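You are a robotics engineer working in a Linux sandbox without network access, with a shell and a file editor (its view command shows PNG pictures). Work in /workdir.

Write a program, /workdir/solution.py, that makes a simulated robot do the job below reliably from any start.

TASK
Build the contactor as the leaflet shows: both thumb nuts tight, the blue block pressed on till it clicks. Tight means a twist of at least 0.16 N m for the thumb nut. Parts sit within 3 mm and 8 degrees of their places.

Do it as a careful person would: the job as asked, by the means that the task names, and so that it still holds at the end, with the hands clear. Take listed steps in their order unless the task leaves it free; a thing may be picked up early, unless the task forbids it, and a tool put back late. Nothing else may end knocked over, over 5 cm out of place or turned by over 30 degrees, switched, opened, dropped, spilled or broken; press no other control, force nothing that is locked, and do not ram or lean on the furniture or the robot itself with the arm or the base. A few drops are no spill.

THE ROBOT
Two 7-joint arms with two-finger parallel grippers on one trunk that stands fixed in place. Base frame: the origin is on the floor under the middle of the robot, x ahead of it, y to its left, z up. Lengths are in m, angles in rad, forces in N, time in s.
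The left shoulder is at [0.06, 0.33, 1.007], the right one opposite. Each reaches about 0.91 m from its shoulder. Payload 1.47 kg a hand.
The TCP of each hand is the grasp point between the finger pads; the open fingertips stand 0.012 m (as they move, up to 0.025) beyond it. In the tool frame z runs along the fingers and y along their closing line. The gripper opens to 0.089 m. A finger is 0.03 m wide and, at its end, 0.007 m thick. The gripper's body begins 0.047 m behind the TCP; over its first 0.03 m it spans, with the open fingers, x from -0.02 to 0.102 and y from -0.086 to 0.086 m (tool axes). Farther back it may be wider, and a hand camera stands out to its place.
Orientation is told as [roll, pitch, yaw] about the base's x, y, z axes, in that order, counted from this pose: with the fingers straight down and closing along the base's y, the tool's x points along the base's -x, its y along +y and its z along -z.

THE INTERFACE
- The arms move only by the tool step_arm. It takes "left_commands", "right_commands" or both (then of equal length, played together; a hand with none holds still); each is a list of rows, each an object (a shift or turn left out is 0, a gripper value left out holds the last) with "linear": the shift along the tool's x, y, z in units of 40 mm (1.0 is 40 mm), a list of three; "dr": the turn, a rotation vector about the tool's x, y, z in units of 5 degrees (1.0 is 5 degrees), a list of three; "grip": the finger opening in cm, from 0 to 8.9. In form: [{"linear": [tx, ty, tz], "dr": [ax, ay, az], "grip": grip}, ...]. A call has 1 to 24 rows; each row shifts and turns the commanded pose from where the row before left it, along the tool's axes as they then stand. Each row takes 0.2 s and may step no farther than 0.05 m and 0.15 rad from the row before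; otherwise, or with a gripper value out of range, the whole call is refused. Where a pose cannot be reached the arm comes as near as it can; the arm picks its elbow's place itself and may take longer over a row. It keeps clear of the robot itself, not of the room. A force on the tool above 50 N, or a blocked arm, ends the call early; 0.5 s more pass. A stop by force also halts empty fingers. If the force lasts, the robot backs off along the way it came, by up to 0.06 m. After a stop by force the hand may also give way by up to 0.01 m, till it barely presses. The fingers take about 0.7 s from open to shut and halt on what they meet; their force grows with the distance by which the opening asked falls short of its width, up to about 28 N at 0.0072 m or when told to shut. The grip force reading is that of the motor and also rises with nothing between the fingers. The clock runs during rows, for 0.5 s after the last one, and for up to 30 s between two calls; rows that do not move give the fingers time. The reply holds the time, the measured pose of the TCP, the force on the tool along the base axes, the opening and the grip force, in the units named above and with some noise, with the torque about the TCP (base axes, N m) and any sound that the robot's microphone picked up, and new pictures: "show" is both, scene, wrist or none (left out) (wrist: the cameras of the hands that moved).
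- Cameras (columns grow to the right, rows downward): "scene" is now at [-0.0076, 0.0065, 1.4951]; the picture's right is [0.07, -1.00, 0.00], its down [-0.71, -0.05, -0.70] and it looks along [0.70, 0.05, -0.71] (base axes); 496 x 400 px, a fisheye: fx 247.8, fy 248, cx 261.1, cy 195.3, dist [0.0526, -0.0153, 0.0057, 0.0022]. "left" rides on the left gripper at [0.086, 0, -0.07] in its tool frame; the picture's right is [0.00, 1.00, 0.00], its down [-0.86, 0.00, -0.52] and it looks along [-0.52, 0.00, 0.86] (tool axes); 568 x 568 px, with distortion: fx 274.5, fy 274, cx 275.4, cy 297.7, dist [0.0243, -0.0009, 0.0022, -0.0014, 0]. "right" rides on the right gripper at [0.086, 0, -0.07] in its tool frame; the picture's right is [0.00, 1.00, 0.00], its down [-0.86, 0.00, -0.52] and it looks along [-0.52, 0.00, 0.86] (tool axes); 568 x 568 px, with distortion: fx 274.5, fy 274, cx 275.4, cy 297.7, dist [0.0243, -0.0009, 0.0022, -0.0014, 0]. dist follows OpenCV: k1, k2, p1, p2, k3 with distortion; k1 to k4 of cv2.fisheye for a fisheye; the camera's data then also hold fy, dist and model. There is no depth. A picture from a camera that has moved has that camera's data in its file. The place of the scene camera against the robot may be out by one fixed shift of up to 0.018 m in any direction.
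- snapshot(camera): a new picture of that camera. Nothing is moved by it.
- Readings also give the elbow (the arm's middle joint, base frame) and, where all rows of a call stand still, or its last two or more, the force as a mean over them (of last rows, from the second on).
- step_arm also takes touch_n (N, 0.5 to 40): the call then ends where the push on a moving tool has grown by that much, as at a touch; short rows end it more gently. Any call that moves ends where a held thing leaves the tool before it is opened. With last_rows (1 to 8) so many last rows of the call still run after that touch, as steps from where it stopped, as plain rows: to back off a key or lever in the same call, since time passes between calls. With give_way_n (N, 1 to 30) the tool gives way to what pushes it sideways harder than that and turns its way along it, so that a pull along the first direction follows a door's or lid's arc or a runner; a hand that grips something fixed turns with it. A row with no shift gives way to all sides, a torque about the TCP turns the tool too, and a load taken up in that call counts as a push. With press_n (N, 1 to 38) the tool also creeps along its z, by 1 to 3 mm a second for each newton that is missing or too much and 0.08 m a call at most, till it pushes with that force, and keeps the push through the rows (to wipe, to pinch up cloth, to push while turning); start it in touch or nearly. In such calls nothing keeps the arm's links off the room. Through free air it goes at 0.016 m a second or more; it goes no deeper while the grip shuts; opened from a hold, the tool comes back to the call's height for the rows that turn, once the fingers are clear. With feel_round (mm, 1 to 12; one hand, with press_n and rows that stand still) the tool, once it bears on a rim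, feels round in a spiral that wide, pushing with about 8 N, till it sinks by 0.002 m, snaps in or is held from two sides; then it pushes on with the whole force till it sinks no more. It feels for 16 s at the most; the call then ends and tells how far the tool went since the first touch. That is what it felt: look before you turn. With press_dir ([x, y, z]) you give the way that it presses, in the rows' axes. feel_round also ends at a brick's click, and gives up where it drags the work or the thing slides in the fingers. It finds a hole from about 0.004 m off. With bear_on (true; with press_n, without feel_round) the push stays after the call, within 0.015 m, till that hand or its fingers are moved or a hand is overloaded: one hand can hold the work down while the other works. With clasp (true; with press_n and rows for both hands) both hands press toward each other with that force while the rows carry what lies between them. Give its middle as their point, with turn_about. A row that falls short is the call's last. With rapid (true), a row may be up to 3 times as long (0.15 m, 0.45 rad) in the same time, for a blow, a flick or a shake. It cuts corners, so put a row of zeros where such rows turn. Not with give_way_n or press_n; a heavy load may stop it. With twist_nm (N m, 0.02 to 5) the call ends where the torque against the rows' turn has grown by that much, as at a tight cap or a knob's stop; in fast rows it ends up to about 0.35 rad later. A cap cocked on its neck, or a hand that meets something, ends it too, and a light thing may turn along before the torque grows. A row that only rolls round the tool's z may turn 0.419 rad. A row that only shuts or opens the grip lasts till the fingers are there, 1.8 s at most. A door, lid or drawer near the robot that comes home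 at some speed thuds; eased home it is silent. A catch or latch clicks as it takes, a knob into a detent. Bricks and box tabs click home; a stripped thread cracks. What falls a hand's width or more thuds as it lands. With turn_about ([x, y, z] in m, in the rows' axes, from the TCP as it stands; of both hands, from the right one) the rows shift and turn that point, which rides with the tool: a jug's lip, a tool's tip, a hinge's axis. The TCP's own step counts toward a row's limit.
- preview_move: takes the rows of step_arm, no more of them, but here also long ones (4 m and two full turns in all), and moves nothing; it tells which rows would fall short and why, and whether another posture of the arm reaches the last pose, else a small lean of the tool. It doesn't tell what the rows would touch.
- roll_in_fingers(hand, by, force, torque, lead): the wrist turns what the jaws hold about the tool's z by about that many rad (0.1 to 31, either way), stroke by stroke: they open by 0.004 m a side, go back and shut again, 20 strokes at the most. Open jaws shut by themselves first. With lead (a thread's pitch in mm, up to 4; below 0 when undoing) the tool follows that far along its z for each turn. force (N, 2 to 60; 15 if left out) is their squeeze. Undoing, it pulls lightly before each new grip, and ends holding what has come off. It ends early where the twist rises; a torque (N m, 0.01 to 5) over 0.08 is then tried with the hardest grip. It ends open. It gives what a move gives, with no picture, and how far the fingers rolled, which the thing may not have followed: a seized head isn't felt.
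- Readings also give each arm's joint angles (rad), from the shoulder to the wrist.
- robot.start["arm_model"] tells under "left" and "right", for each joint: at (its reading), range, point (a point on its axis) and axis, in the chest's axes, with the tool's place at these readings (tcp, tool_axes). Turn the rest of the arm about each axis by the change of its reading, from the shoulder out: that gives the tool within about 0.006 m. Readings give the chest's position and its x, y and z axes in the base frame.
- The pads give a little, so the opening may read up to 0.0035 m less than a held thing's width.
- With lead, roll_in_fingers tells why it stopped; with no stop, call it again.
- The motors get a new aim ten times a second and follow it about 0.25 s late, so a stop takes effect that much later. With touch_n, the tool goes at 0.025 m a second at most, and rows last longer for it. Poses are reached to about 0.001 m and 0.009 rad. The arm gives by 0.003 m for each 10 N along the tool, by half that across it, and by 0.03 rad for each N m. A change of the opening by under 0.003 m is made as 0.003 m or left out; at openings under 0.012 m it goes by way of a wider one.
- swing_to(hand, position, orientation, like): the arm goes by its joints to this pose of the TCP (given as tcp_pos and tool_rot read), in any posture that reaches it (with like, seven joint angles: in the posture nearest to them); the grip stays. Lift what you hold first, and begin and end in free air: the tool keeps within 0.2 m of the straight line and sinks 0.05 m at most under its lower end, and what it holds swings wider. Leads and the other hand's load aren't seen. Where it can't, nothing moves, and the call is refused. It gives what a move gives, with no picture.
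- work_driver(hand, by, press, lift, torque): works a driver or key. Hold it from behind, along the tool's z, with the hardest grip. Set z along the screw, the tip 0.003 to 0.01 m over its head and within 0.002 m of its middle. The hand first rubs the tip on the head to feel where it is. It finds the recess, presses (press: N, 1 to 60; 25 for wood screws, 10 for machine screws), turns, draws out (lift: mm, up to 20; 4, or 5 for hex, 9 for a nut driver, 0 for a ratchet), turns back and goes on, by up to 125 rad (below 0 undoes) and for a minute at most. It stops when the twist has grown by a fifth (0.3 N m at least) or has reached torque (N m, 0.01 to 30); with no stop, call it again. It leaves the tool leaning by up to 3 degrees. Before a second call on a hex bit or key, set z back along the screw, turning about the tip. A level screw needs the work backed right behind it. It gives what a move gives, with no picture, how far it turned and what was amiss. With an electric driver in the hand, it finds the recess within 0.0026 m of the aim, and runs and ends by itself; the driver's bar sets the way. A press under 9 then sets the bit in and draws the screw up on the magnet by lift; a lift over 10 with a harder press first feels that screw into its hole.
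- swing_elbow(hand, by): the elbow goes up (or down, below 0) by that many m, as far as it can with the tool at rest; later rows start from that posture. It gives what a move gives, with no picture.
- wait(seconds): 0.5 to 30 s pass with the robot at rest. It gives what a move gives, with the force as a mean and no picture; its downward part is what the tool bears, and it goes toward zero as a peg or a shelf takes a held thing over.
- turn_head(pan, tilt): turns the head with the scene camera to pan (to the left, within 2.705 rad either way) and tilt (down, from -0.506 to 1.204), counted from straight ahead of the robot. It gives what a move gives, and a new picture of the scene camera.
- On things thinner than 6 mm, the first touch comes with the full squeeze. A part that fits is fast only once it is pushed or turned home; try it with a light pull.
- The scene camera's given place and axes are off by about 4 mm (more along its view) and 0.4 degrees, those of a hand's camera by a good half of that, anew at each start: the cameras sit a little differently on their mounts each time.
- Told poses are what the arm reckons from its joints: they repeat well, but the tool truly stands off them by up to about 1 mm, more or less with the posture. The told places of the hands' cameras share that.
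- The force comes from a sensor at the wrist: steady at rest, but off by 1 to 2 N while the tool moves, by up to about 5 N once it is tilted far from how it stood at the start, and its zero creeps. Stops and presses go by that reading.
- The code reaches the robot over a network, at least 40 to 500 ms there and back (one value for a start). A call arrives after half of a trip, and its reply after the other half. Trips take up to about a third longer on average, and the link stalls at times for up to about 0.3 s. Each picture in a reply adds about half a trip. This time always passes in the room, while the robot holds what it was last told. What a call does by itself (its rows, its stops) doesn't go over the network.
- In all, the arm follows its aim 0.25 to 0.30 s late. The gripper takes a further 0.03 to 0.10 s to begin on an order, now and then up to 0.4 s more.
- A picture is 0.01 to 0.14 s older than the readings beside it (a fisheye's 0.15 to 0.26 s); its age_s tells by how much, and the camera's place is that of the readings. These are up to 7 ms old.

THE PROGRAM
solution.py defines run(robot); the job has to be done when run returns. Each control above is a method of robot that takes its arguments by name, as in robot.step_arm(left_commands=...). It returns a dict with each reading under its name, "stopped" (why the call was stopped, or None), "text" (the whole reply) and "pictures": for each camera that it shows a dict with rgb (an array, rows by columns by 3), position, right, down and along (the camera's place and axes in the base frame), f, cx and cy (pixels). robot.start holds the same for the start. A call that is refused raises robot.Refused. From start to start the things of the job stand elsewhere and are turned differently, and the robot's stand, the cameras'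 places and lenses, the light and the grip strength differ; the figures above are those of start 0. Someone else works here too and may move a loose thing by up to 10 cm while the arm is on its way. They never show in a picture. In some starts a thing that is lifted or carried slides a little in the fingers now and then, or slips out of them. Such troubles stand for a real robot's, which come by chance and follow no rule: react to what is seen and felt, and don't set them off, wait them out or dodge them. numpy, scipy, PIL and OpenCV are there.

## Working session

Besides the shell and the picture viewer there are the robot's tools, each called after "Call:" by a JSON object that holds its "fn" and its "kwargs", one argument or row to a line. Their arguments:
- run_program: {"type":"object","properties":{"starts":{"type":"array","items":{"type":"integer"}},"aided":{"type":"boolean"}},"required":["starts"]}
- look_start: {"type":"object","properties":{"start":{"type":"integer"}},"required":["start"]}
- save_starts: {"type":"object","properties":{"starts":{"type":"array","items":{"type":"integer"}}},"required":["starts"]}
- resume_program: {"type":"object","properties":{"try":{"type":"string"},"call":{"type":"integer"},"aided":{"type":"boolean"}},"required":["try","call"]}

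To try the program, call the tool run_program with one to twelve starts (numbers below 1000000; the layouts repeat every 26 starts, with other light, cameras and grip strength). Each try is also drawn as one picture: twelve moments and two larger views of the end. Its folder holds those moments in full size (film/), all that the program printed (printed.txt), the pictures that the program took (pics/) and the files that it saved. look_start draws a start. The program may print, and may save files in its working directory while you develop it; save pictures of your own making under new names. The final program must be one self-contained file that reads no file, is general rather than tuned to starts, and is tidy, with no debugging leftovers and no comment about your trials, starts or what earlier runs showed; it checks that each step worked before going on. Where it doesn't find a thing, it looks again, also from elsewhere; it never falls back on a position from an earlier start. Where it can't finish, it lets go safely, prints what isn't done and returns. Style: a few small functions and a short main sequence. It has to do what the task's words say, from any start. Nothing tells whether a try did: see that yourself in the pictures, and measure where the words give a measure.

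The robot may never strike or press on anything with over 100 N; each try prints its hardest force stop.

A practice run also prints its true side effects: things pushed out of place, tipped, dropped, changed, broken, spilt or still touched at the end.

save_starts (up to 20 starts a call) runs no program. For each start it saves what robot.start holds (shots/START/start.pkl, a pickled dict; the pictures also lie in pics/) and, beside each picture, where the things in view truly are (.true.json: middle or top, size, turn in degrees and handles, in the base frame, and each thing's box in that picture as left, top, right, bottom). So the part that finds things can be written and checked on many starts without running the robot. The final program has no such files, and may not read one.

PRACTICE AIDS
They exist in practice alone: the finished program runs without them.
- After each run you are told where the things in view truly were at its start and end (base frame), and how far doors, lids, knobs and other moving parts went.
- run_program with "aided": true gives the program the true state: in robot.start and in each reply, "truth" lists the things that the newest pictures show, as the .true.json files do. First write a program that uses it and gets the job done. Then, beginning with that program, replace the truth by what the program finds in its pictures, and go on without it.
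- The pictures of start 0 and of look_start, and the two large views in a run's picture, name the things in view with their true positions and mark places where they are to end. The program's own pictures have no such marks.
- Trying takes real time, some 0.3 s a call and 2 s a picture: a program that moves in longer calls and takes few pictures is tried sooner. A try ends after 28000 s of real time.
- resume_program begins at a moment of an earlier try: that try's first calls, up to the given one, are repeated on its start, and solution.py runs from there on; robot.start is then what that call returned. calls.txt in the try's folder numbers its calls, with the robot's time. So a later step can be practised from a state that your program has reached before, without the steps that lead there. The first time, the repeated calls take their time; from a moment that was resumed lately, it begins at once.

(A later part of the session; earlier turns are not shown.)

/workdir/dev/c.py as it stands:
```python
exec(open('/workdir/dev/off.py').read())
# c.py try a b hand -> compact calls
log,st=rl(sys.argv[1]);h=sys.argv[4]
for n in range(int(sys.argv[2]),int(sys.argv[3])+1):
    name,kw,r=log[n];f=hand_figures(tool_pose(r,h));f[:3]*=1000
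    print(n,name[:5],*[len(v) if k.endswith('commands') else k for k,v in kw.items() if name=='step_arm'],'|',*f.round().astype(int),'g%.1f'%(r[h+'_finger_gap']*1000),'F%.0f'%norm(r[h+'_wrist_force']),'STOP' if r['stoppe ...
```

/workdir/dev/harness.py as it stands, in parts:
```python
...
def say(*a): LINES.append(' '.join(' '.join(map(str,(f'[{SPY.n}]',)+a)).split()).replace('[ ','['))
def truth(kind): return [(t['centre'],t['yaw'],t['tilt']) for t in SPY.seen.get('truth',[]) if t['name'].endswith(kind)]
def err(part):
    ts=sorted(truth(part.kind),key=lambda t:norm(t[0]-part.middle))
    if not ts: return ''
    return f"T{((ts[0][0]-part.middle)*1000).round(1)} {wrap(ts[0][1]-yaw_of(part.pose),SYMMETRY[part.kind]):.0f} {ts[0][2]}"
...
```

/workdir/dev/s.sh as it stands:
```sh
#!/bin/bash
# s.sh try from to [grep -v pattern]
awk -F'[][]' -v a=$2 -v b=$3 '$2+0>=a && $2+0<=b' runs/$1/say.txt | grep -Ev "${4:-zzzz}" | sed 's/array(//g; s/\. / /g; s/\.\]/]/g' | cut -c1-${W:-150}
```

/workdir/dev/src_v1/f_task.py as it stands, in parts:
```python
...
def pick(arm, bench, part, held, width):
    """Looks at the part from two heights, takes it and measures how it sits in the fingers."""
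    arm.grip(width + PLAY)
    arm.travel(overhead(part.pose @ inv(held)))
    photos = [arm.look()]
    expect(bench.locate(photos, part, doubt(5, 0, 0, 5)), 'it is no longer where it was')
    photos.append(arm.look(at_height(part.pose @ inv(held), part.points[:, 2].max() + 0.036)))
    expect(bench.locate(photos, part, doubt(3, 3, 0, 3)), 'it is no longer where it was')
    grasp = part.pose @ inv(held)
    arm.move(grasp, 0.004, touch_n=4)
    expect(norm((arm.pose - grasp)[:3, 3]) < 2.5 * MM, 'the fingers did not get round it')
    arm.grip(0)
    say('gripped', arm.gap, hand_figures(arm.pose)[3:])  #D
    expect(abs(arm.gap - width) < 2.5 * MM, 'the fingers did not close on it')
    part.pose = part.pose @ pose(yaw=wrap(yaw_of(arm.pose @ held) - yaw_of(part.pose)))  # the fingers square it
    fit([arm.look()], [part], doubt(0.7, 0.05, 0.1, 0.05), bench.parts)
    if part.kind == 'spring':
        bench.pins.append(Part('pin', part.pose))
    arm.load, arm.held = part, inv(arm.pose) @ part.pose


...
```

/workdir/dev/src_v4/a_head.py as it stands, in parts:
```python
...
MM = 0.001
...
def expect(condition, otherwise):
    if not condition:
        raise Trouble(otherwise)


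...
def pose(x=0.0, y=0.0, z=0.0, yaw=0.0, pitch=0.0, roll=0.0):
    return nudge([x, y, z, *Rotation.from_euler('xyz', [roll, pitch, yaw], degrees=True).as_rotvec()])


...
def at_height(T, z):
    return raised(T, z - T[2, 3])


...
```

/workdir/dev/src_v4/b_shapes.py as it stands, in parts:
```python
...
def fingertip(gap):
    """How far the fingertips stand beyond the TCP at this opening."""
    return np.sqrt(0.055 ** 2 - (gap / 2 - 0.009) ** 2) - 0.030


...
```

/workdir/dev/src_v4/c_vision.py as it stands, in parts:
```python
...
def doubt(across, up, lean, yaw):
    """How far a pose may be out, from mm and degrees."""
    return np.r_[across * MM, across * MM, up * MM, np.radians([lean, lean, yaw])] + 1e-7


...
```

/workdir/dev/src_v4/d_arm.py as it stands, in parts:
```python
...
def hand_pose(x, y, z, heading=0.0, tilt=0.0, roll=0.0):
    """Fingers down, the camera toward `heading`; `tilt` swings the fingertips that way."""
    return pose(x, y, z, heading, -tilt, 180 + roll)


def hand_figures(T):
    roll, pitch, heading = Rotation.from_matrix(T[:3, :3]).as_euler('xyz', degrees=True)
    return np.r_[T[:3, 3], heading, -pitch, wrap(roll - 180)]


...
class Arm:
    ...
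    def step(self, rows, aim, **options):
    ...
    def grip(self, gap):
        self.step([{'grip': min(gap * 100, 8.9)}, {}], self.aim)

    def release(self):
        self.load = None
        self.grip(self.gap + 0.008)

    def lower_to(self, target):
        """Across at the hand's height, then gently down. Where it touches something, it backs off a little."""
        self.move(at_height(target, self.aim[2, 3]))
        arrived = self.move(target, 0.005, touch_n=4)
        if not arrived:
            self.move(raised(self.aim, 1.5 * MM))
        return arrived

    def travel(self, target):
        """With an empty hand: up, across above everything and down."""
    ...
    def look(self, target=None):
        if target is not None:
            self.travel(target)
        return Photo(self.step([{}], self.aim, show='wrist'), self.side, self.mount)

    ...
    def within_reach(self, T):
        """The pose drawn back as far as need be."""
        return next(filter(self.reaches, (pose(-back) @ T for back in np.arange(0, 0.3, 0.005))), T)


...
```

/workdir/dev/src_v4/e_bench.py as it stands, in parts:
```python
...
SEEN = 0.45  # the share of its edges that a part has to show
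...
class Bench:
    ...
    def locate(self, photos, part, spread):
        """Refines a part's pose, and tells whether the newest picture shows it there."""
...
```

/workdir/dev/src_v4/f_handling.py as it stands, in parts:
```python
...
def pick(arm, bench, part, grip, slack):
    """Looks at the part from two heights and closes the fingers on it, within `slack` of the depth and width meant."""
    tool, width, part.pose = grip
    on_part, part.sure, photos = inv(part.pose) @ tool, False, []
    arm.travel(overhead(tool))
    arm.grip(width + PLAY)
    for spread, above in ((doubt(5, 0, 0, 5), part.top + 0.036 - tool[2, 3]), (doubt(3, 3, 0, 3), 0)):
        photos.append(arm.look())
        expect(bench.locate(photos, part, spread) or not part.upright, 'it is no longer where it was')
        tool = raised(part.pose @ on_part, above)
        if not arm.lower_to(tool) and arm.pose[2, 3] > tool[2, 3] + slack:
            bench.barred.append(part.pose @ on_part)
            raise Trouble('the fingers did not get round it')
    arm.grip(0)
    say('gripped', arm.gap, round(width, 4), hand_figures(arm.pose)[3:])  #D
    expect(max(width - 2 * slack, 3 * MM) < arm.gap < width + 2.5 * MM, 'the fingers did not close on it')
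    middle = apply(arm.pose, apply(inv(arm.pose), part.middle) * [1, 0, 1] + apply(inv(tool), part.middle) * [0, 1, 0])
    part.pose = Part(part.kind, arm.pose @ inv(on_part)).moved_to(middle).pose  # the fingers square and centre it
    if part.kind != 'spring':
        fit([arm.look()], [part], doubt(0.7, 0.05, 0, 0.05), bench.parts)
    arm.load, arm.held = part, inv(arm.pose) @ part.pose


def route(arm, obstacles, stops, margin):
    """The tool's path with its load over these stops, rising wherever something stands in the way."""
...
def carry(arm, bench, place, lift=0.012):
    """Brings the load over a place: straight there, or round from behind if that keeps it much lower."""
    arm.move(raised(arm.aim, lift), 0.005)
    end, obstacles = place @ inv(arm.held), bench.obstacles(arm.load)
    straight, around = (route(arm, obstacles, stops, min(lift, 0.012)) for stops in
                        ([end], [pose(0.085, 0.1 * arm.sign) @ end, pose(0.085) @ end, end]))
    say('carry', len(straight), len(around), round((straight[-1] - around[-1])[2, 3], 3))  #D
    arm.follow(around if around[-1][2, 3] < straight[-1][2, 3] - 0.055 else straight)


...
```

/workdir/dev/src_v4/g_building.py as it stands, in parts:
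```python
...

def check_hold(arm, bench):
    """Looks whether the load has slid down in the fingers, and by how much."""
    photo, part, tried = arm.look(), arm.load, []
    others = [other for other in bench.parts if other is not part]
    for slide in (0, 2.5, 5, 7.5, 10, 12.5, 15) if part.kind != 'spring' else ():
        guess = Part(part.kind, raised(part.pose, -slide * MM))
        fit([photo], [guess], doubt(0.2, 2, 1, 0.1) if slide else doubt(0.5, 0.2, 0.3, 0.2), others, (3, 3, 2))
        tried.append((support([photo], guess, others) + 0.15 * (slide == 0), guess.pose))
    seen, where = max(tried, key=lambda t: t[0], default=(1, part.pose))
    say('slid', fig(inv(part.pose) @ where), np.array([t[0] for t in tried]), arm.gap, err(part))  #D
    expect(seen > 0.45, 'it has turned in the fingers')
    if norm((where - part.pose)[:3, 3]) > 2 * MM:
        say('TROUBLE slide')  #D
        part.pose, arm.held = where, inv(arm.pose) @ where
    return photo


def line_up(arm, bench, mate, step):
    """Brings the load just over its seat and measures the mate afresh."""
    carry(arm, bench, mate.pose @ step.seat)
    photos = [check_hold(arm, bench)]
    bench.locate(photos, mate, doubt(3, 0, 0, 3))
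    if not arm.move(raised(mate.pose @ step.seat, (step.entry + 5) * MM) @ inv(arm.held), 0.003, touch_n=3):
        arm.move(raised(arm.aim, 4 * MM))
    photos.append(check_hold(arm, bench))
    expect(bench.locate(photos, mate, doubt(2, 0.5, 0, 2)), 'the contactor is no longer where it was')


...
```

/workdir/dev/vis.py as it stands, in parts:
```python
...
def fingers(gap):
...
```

```bash
cd /workdir && export OMP_NUM_THREADS=1 OPENBLAS_NUM_THREADS=1; bash dev/s.sh 024_start203 100 160 'locate base'; python dev/c.py 024_start203 114 123 left j; echo; bash dev/s.sh 024_start200 400 600 | awk '!/peck/ || (NR%4==0)'
```

```text
[101] locate pad [616.8 8.1 759.5 0 0 -89.8] by [0.1 1.3 13.7 0.2] [0.7 0.63] [0.7 0.41 0.43 0.36 0.68] T[81.2 7.9 -19 ] -5 0
[101] seated True 0.0 [0.1 1.3 13.7 0 0 0.2]
[107] search pad [0.67 0.01] 0.87 [699 15.1 739.7 0 0 -95 ] T[-1 0.9 0.8] 0 0
[110] locate pad [698.9 14.8 739.7 0 0 85 ] by [-0.3 0 0 0.1] [1] [1.03] T[-0.9 1.2 0.8] -0 0
[114] locate pad [698.7 15 740.1 0 0 85 ] by [0.3 0.3 0.5 0 ] [1 0.95] [1] T[-0.7 1 0.4] -0 0
[117] gripped 0.0179 0.018 [-95.09 7.91 0 ]
[119] carry 36 42 0.06
[121] TROUBLE pad the arm does not reach there
[121] ===== trouble t 247.7
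[122] carry 16 27 0.036
[124] STOPPED stopped in row 19 (left hand): the held thing left the tool; the commanded pose is now the measured one
[137] locate pad [616.8 8 759.8 0 0 -89.9] by [0.2 1.6 13.9 0 ] [0.89 0.64] [0.69 0.4 0.4 0.35 0.77] T[4.2 221 -11.3] -0 0
[137] seated True 0.0 [0.2 1.6 13.9 0 0 0 ]
[143] search pad [0.62 0.23] 0.85 [621.8 229.1 747.5 0 0 -89.8] T[-0.8 -0.1 1 ] -0 0
[146] locate pad [621.4 229.1 747.5 0 0 -89.9] by [0 -0.3 0 -0.1] [1] [1.03] T[-0.4 -0.1 1 ] -0 0
[150] locate pad [621.7 229.1 748 0 0 -89.8] by [0 0.3 0.5 0 ] [1 0.96] [1.01] T[-0.7 -0.1 0.5] -0 0
[153] gripped 0.0179 0.018 [90.39 -0.17 0.29]
[155] carry 23 24 0.072
[157] slid [0 0.1 0 0 0.2 -0.1] [0.86 0.74 0.36 0.34 0.38 0.43 0.41] 0.0179 T[-0.4 0.9 0.9] 0 0
[159] slid [-0.1 -0.2 0 0 0 0 ] [1.06 0.76 0.76 0.87 0.4 0 0 ] 0.0179 T[-0.3 1.2 0.4] 0 0
114 step_ 1 show | 699 18 781 -95 8 0 g30.0 F1   [0.15, 1.133, 0.545, 0.949, -0.401, 1.108, -1.091]
115 step_ 1 | 699 18 781 -95 8 0 g30.0 F1   [0.15, 1.133, 0.545, 0.949, -0.401, 1.11, -1.091]
116 step_ 3 touch_n | 698 18 769 -95 8 0 g30.0 F1   [0.15, 1.147, 0.539, 0.96, -0.403, 1.087, -1.089]
117 step_ 2 | 698 19 770 -95 8 0 g17.9 F1   [0.15, 1.147, 0.539, 0.96, -0.403, 1.087, -1.089]
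118 step_ 1 show | 698 19 770 -95 8 0 g17.9 F1   [0.15, 1.147, 0.539, 0.96, -0.403, 1.087, -1.089]
119 step_ 3 | 698 18 782 -95 8 0 g17.9 F1   [0.15, 1.129, 0.543, 0.955, -0.398, 1.108, -1.089]
120 step_ 24 | 700 82 817 42 8 0 g17.9 F0   [0.393, 0.876, 0.019, 1.194, -0.162, 1.019, 1.223]
121 step_ 18 | 699 31 818 90 8 0 g17.9 F1  ['and out of reach, approached as far as the a'] [0.499, 1.316, -0.106, 0.374, -0.019, 1.52, 2.044]
122 step_ 3 | 698 30 830 90 8 0 g17.9 F0   [0.51, 1.237, -0.117, 0.487, -0.012, 1.485, 2.042]
123 step_ 16 | 621 228 878 90 8 0 g17.9 F1   [0.4, 0.45, -0.201, 1.712, -0.058, 1.021, 1.819]

[402] locate housing [835.2 370.3 747.5 0 0 -75.2] by [0.4 0 0 -0.1] [0.9] [0.93] T[0.8 -0.3 1 ] 0 0
[405] locate housing [835.3 370.2 748.3 0 0 -75.3] by [0.1 0 0.8 0 ] [0.91 0.83] [0.89 0.49 0.88 0.44 0.46] T[0.7 -0.2 0.2] 0 0
[408] gripped 0.0048 0.005 [14.87 19.94 0 ]
[410] carry 6 17 0.0
[418] locate housing [754.7 310.1 748 0 0 -105.5] by [0 -0.3 0 -0.4] [0.88] [0.91] T[0.3 -0.1 0.5] -0 0
[421] locate housing [754.7 310.1 748.4 0 0 -105.5] by [-0.1 0 0.4 0 ] [0.88 0.9 ] [0.92] T[0.3 -0.1 0.1] -0 0
[424] gripped 0.058 0.058 [74.4 -0.11 -0.11]
[426] carry 28 33 0.0
[429] slid [-0.3 -0.4 0.3 0 0 0 ] [1.04 0.52 0.32 0.28 0.23 0.18 0.16] 0.058 T[0 0.9 0.8] -0 0
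[429] locate base [615.6 6.9 740.3 0 0 -89.7] by [1.1 -0.1 0 0.2] [0.95] [0.86 0.83 0.95] T[0.4 1.1 0.2] -0 0
[431] slid [-0.3 -0.1 0 0 0 0 ] [1.04 0.54 0.42 0.32 0.25 0.19 0.17] 0.058 T[0 0.2 -0.3] -0 0
[431] locate base [613.1 7.9 740.4 0 0 -91.7] by [-1 -2.6 0.1 -2 ] [0.98 0.88] [0.96] T[2.9 0.1 0.1] 2 0
[441] slid [0.1 -0.5 0.1 0 0 0.1] [1.05 0.52 0.33 0.29 0.24 0.13 0.13] 0.058 T[0.4 0.5 0.1] -0 0
[452] peck 6 [-0.4 0 55.5 -0.5 -0.4 -0.3]
[464] peck 10 [0.5 0.8 56.1 -0.2 0.2 0.5]
[472] slid [-0.2 0 0 0 -0.1 0.1] [1.04 0.54 0.35 0.32 0.22 0.2 0.14] 0.058 T[0.8 0.4 0.2] 0 1
[474] peck 13 [0.1 1.3 55.7 0.5 -0.1 0.3]
[486] peck 17 [-0.2 -1.2 55.9 -0.2 0.1 0.1]
[498] peck 21 [0 1.3 55.9 -0.3 0.1 -0.1]
[503] slid [-0.2 -0.3 0 0 -0.1 0.1] [1.05 0.53 0.44 0.31 0.22 0.19 0.16] 0.058 T[0.4 0.5 0 ] -0 0
[508] peck 24 [-1.6 0.9 55.9 0.2 0.2 -0.1]
[520] peck 28 [1.6 -1 56.2 0.3 -0.1 -0.1]
[532] peck 32 [-1.8 0.5 55.7 0.4 0.1 0.2]
[534] slid [0 -0.2 0 -0.1 -0.2 0 ] [1.06 0.56 0.41 0.35 0.22 0.18 0.15] 0.058 T[0.8 0.3 0.4] -1 0
[542] peck 35 [-0.7 -0.9 55.9 -0.6 -0.2 0.2]
[554] peck 39 [1.1 2 55.3 -0.1 -0.6 0.2]
[555] TROUBLE housing it does not go down onto its seat
[555] ===== trouble t 1077.2
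[556] carry 24 40 0.0
[569] locate base [615.7 8 740.4 0 0 -89.8] by [-0.2 2.7 0 1.8] [0.85 0.8 0.84] [0.53 0.47 0.5 0.83 0.43] T[0.3 -0 0.1] -0 0
[573] locate base [615.9 8 740.4 0 0 -89.8] by [0 0.2 0 0 ] [0.78 0.87] [0.85 0.79 0.81 0.74 0.6 ] T[0.1 -0 0.1] -0 0
[573] locate housing [616.9 8 748 0 0 -89.8] by [0 1 1.6 0 ] [0.13 0.23] [0.21 0.16 0.17 0.18 0.14] T[123.1 302 0.5] -1 0
[573] seated False 0.12 [0 0 0 0 0 0]
[579] search housing [0.74 0.31] 0.84 [739.7 309.5 748.2 0 0 88.7] T[0.3 0.5 0.3] 0 0
[582] locate housing [739.4 309.6 748.2 0 0 -91.3] by [0 -0.4 0 0 ] [0.91] [0.94] T[0.6 0.4 0.3] 0 0
[585] locate housing [739.5 309.5 748.3 0 0 -91.3] by [0.1 0.1 0.1 0 ] [0.9 0.94] [0.95] T[0.5 0.5 0.2] 0 0
[588] gripped 0.058 0.058 [88.61 -0 0 ]
[590] carry 28 33 0.0
[593] slid [0.1 0.2 0 0.1 -0.1 0.1] [1.05 0.53 0.37 0.33 0.22 0.13 0.17] 0.058 T[0.4 0.2 0.2] -0 0
[593] locate base [615.9 6.9 740.4 0 0 -89.6] by [1.2 0 0 0.2] [0.97] [0.89 0.86 0.97] T[0.1 1.1 0.1] -0 0
[595] slid [0.1 0.2 -0.2 0.1 -0.1 0.1] [1.04 0.54 0.35 0.34 0.19 0.15 0.16] 0.058 T[0.8 0.2 0 ] -0 0
[595] locate base [615.6 6.8 740.5 0 0 -89.7] by [0.1 -0.3 0.1 -0.2] [0.97 1 ] [1.01] T[0.4 1.2 -0 ] -0 0
```

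```bash
cd /workdir && cat > /tmp/p.py <<'E'
from dev.sub import sub
sub('g_building.py','''    """Looks whether the load has slid down in the fingers, and by how much."""
    photo, part, tried = arm.look(), arm.load, []
''','''    """Whether the picture shows the load square in the fingers. Takes note if it has slid down in them."""
    part, tried = arm.load, []
''')
sub('g_building.py','def check_hold(arm, bench):','def check_hold(arm, bench, photo):')
sub('g_building.py','''    expect(seen > 0.45, 'it has turned in the fingers')
    if norm((where - part.pose)[:3, 3]) > 2 * MM:
''','''    if seen > SEEN and norm((where - part.pose)[:3, 3]) > 2 * MM:
''')
sub('g_building.py','''inv(arm.pose) @ where
    return photo
''','''inv(arm.pose) @ where
    return seen > SEEN
''')
sub('g_building.py','''    photos = [check_hold(arm, bench)]
    bench.locate(photos, mate, doubt(3, 0, 0, 3))
''','''    photos = [arm.look()]
    expect(check_hold(arm, bench, photos[0]), 'it has turned in the fingers')
    bench.locate(photos, mate, doubt(1.5, 0, 0, 0.3))
''')
sub('g_building.py','''    photos.append(check_hold(arm, bench))
    expect(bench.locate(photos, mate, doubt(2, 0.5, 0, 2)), 'the contactor is no longer where it was')
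''','''    photos.append(arm.look())
    check_hold(arm, bench, photos[1])
    hides_mate = step.kind in ('housing', 'cover')
    expect(bench.locate(photos, mate, doubt(1, 0.5, 0, 0.3)) or hides_mate, 'the contactor is no longer where it was')
''')
sub('g_building.py','''            check_hold(arm, bench)
''','''            check_hold(arm, bench, arm.look())
''')
sub('f_handling.py','''    straight, around = (route(arm, obstacles, stops, min(lift, 0.012)) for stops in
                        ([end], [pose(0.085, 0.1 * arm.sign) @ end, pose(0.085) @ end, end]))
''','''    behind = [arm.within_reach(pose(0.085, aside * arm.sign) @ end) for aside in (0.1, 0)]
    straight, around = (route(arm, obstacles, stops + [end], min(lift, 0.012)) for stops in ([], behind))
''')
E
python - < /tmp/p.py; cat >> dev/m6.py <<'E'
    if globals().get('TORQUE'):
        for nut in [p for p in bench.built if p.kind=='nut']:
            tool=nut.pose@hand_pose(0,0,.004+fingertip(.024),90)
            R.travel(at_height(tool,.96));R.grip(.036);R.lower_to(tool);R.grip(0);R.look();say('TQ0',truth('nut'),truth('cover'))
            m0=SPY.last['right_moment'][2];o=[]
            for i in range(14):
                r=R.step([{'dr':[0,0,.2]},{},{}],R.aim@pose(yaw=1));o.append((round(90-hand_figures(R.pose)[3],1),round(r['right_moment'][2]-m0,2)))
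                if abs(o[-1][1])>.2: break
            R.look();say('TQ',np.array(o).tolist(),truth('nut'),truth('cover'));R.release();R.travel(at_height(R.aim,.96))
E
python - <<'E'
import glob,re,collections
# pecks per kind in run 024
d=collections.defaultdict(list)
for f in glob.glob('/workdir/runs/024_*/say.txt'):
    k=None
    for l in open(f):
        if '=====' in l:
            if 'trouble' not in l: k=l.split()[2]
            d[k].append(0)
        if ' peck ' in l: d[k][-1]+=1
for k,v in d.items(): print(k,sorted(x for x in v if x))
E
X="TORQUE=1;E=dict(pad=1,core=1,coil=.5,spring=.7,carrier=1,housing=.7);Lt=dict(terminal=.4,bridge=.5,cover=1,nut=.7,block=1);INJECTS=[E,Lt]" python dev/build.py dev/m6.py && python -c "import solution"
```

```text
base []
pad [1, 1, 1, 1, 1, 1, 1, 1, 1, 1]
core [1, 1, 2, 2, 2, 2, 3, 6, 8, 20]
coil [1, 1, 1, 1, 1, 1, 1, 1, 1, 24]
spring [1, 1, 1, 1, 1, 1, 1, 1, 1, 1, 1, 1, 1, 1, 1, 1, 1, 2, 4]
carrier [1, 1, 1, 1, 2, 2, 4, 5, 5, 10]
housing [1, 1, 1, 1, 1, 2, 6, 6, 8, 13, 40]
terminal [1, 1, 1, 1, 1, 1, 1, 1, 1, 1, 1, 1, 1, 1, 1, 1, 1, 1, 1, 1, 1, 1, 1, 1, 1, 1, 1, 1, 1, 1, 1, 1, 1, 1, 2, 2, 2, 2, 2, 2, 2, 2, 2, 2, 2, 2, 2, 3, 3, 3, 3, 3, 5, 5, 5, 5, 5, 5, 8, 10]
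bridge [1, 1, 1, 1, 1, 1, 1, 1, 1, 1, 1, 1, 1, 1, 1, 1, 1, 1, 1, 1, 1, 1, 1, 1, 1, 2, 2, 3, 3, 4]
cover [1, 3, 3, 3, 3, 4, 8, 11, 18, 19, 38]
nut [1, 1, 1, 1, 2, 2, 2, 2, 2, 3, 3, 4, 5, 5, 8, 8, 8, 8, 8, 10]
block [1, 1, 1, 1, 1, 1, 1, 2, 3, 18]
end []
```

```bash
cd /workdir && cat > dev/pk.py <<'E'
import glob,re,sys
for kind in sys.argv[2].split(','):
  print(kind)
  for f in sorted(glob.glob(f'/workdir/runs/{sys.argv[1]}_*/say.txt')):
    k=None;P=[];T=[]
    for l in open(f):
        if '=====' in l:
            if k==kind and P:
                o=[f'{i}:{p[0]:.1f},{p[1]:.1f},z{p[2]:.0f}' for i,p in enumerate(P) if i==0 or p[2]<min(q[2] for q in P[:i])-2 or i==len(P)-1]
                print('  ',f.split('/')[3][9:],' '.join(o),'|',*T[-2:])
            if 'trouble' not in l: k=l.split()[2]
            P=[];T=[]
        if ' peck ' in l: P.append([float(x) for x in l.split('[')[2].strip(']\n ').split()])
        if not P and 'T[' in l: T.append(l[l.index('T['):].strip())
E
python dev/pk.py 024 cover,core,nut
```

```text
cover
   200 0:0.1,-0.5,z4 3:-0.7,-0.3,z-1 | T[1.2 0.5 -0.3] -0 0 T[1.5 0.4 -1.3] -1 0
   201 0:-0.3,0.1,z0 | T[0.1 0.3 -0.1] 0 0 T[0.9 1. 0.5] 0 0
   202 0:-0.1,0.0,z3 2:0.5,-0.1,z-0 | T[0.2 -0.1 1.3] -0 0 T[0.8 0.5 0.1] -0 0
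   203 0:0.0,0.4,z17 3:0.0,0.9,z5 18:0.2,0.6,z0 | T[0.3 1.3 -0.3] -0 0 T[0.1 0.9 -0.5] -0 0
   204 0:0.3,0.1,z3 10:0.1,-0.1,z-1 | T[-0.3 1.8 -0.3] 0 0 T[-0.1 0.8 -1.6] 1 0
   205 0:-0.4,-0.5,z17 33:0.2,-1.4,z3 37:0.9,-2.0,z-1 | T[0.9 1.3 -1.3] -0 0 T[-1.6 0.2 -1.9] 0 0
   206 0:0.0,0.0,z2 2:0.6,0.1,z-0 | T[0.7 1.2 0.2] -0 0 T[0.6 1.3 -1.3] -1 0
   207 0:-0.4,-0.1,z18 15:1.0,-0.4,z5 17:0.9,-0.1,z4 | T[-0.5 1. 0.7] -1 0 T[-0.7 -0.3 -0.6] -0 0
   207 0:-0.1,0.5,z17 2:0.4,0.1,z1 | T[0.5 -0.2 0. ] -0 0 T[0.1 -0.6 0.2] 1 0
   27 0:0.2,-0.1,z4 7:0.4,-0.6,z0 | T[-0.7 -0.3 -0.3] -0 0 T[-0.7 -0.6 -0.2] -0 0
   3 0:-0.8,0.3,z3 2:0.3,0.8,z-1 | T[0.2 -0.8 0.1] -0 0 T[0.7 -0.2 -1.5] 0 0
core
   200 0:0.4,-0.2,z0 | T[0.9 0.6 0.3] 0 1 T[0.4 -0.5 0.3] -0 0
   201 0:-0.5,-0.5,z7 2:0.5,0.0,z-0 | T[0.5 0.9 -0.2] 0 1 T[-0. 1.1 -1. ] 0 0
   202 0:0.4,0.3,z8 1:-0.3,0.1,z0 | T[0.8 0.1 0.4] -0 0 T[-0.1 1.1 1.2] -0 0
   203 0:0.2,0.0,z8 5:0.4,0.8,z0 | T[0.1 0.4 -0.3] 0 1 T[-0.2 0.1 0.5] 0 0
   204 0:0.8,0.1,z0 | T[0.4 -0.1 -0.8] -0 0 T[-0. -0.5 -0.6] -0 0
   205 0:0.9,0.0,z9 1:-0.2,-0.6,z1 | T[-0.5 -1. -0.9] 0 0 T[-0.6 -0.6 0.1] 0 0
   206 0:-0.5,0.1,z8 19:-1.0,-0.1,z1 | T[0.1 -0.8 -0.9] -0 0 T[0.1 0.5 -0.3] 1 0
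   207 0:1.0,0.0,z8 1:0.1,-0.1,z0 | T[0.4 -0.7 -0.5] -0 0 T[0.4 -0.5 0.2] -0 0
   27 0:-0.2,0.0,z9 7:0.3,-0.4,z0 | T[0.3 -1.1 0.1] 0 1 T[0.3 -2.3 0.4] -0 0
   3 0:-0.6,0.2,z8 1:-0.1,-0.7,z0 | T[0.9 -0.1 -1.1] 0 1 T[0.6 -0.6 -0.1] -0 0
nut
   200 0:0.4,-0.1,z0 | T[1.6 0.4 -0.4] -0 0 T[0.6 0.6 -0.7] -1 0
   200 0:-0.2,0.3,z7 2:-0.3,-0.1,z2 3:0.2,-0.4,z-0 | T[1.6 0.2 -0.2] -0 1 T[1. 0.1 -0.4] -0 0
   201 0:0.2,-0.3,z7 7:0.2,-0.8,z-0 | T[0.3 1. -0.3] 0 0 T[0.6 0.5 -0.2] 0 0
   201 0:0.6,0.1,z0 | T[0.4 1. -0.3] 0 0 T[0.1 0.9 -0. ] 0 0
   202 0:-0.2,-0.5,z-0 | T[0. -0. -0.4] 0 0 T[0.1 0.3 -0. ] 0 0
   202 0:0.3,0.0,z7 1:-0.2,-1.0,z-0 | T[1.2 0.6 0.6] 0 0 T[0.7 1.2 0.3] 0 0
   203 0:0.1,0.4,z7 9:-0.7,-1.1,z-1 | T[0.4 0.6 0.3] -0 1 T[-0.5 1. -0.8] 0 0
   203 0:-0.2,0.4,z6 2:0.1,0.0,z-0 | T[-0.2 0.7 -0.4] 0 0 T[-0.9 1.1 -0.5] 0 0
   204 0:0.3,0.2,z7 1:0.6,-0.1,z-0 | T[-1.4 1.1 -1.5] -0 1 T[-1.7 0.5 -1.2] 0 0
   204 0:0.0,0.2,z8 1:0.2,-1.0,z0 | T[-0.5 0.4 -1.1] -0 1 T[-1.5 1.6 -1. ] 0 0
   205 0:-0.1,0.2,z7 1:-0.3,-0.2,z-0 | T[-1.6 0.5 -0.9] 0 1 T[-2.1 0.1 -1.1] -0 0
   205 0:-0.6,-0.1,z7 4:0.3,-1.1,z-1 | T[-1.2 0.3 -0.1] -0 1 T[-1.6 0.1 -0.5] -0 0
   206 0:-0.6,0.5,z7 2:0.0,-0.2,z-1 | T[0.8 0.6 0.1] -0 1 T[0.3 1.2 -0.9] -0 0
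   206 0:-0.3,0.5,z6 1:-0.3,-0.5,z-0 | T[0.5 0.2 -0.3] -0 1 T[0.4 0.8 -0.5] -0 0
   207 0:0.4,-0.1,z7 7:0.8,-0.5,z-0 | T[-0.8 -0.4 -0.7] -0 0 T[-0. -0.5 -0.4] -0 0
   207 0:0.0,0.1,z8 7:1.0,-0.9,z0 | T[-0.4 -0.5 -0.5] -0 1 T[-0.3 -0.1 -0.4] 0 0
   27 0:0.3,-0.2,z-1 | T[0.2 -0.8 -0.7] 0 0 T[-1.3 -1. -0.7] 0 0
   27 0:0.0,-0.2,z7 7:0.6,-0.6,z-0 | T[-0.4 -0.7 -0.5] -0 1 T[-0.4 -0.8 -0.7] -1 0
   3 0:0.4,0.0,z7 7:0.0,-1.0,z-1 | T[0.8 -0.5 0.1] 0 0 T[-0.4 -1.2 -1. ] 0 0
   3 0:-0.7,-0.5,z7 4:-0.4,-0.9,z0 | T[0.7 -0.6 -0.3] -0 0 T[-0.4 -0.8 -0.7] -0 0
```

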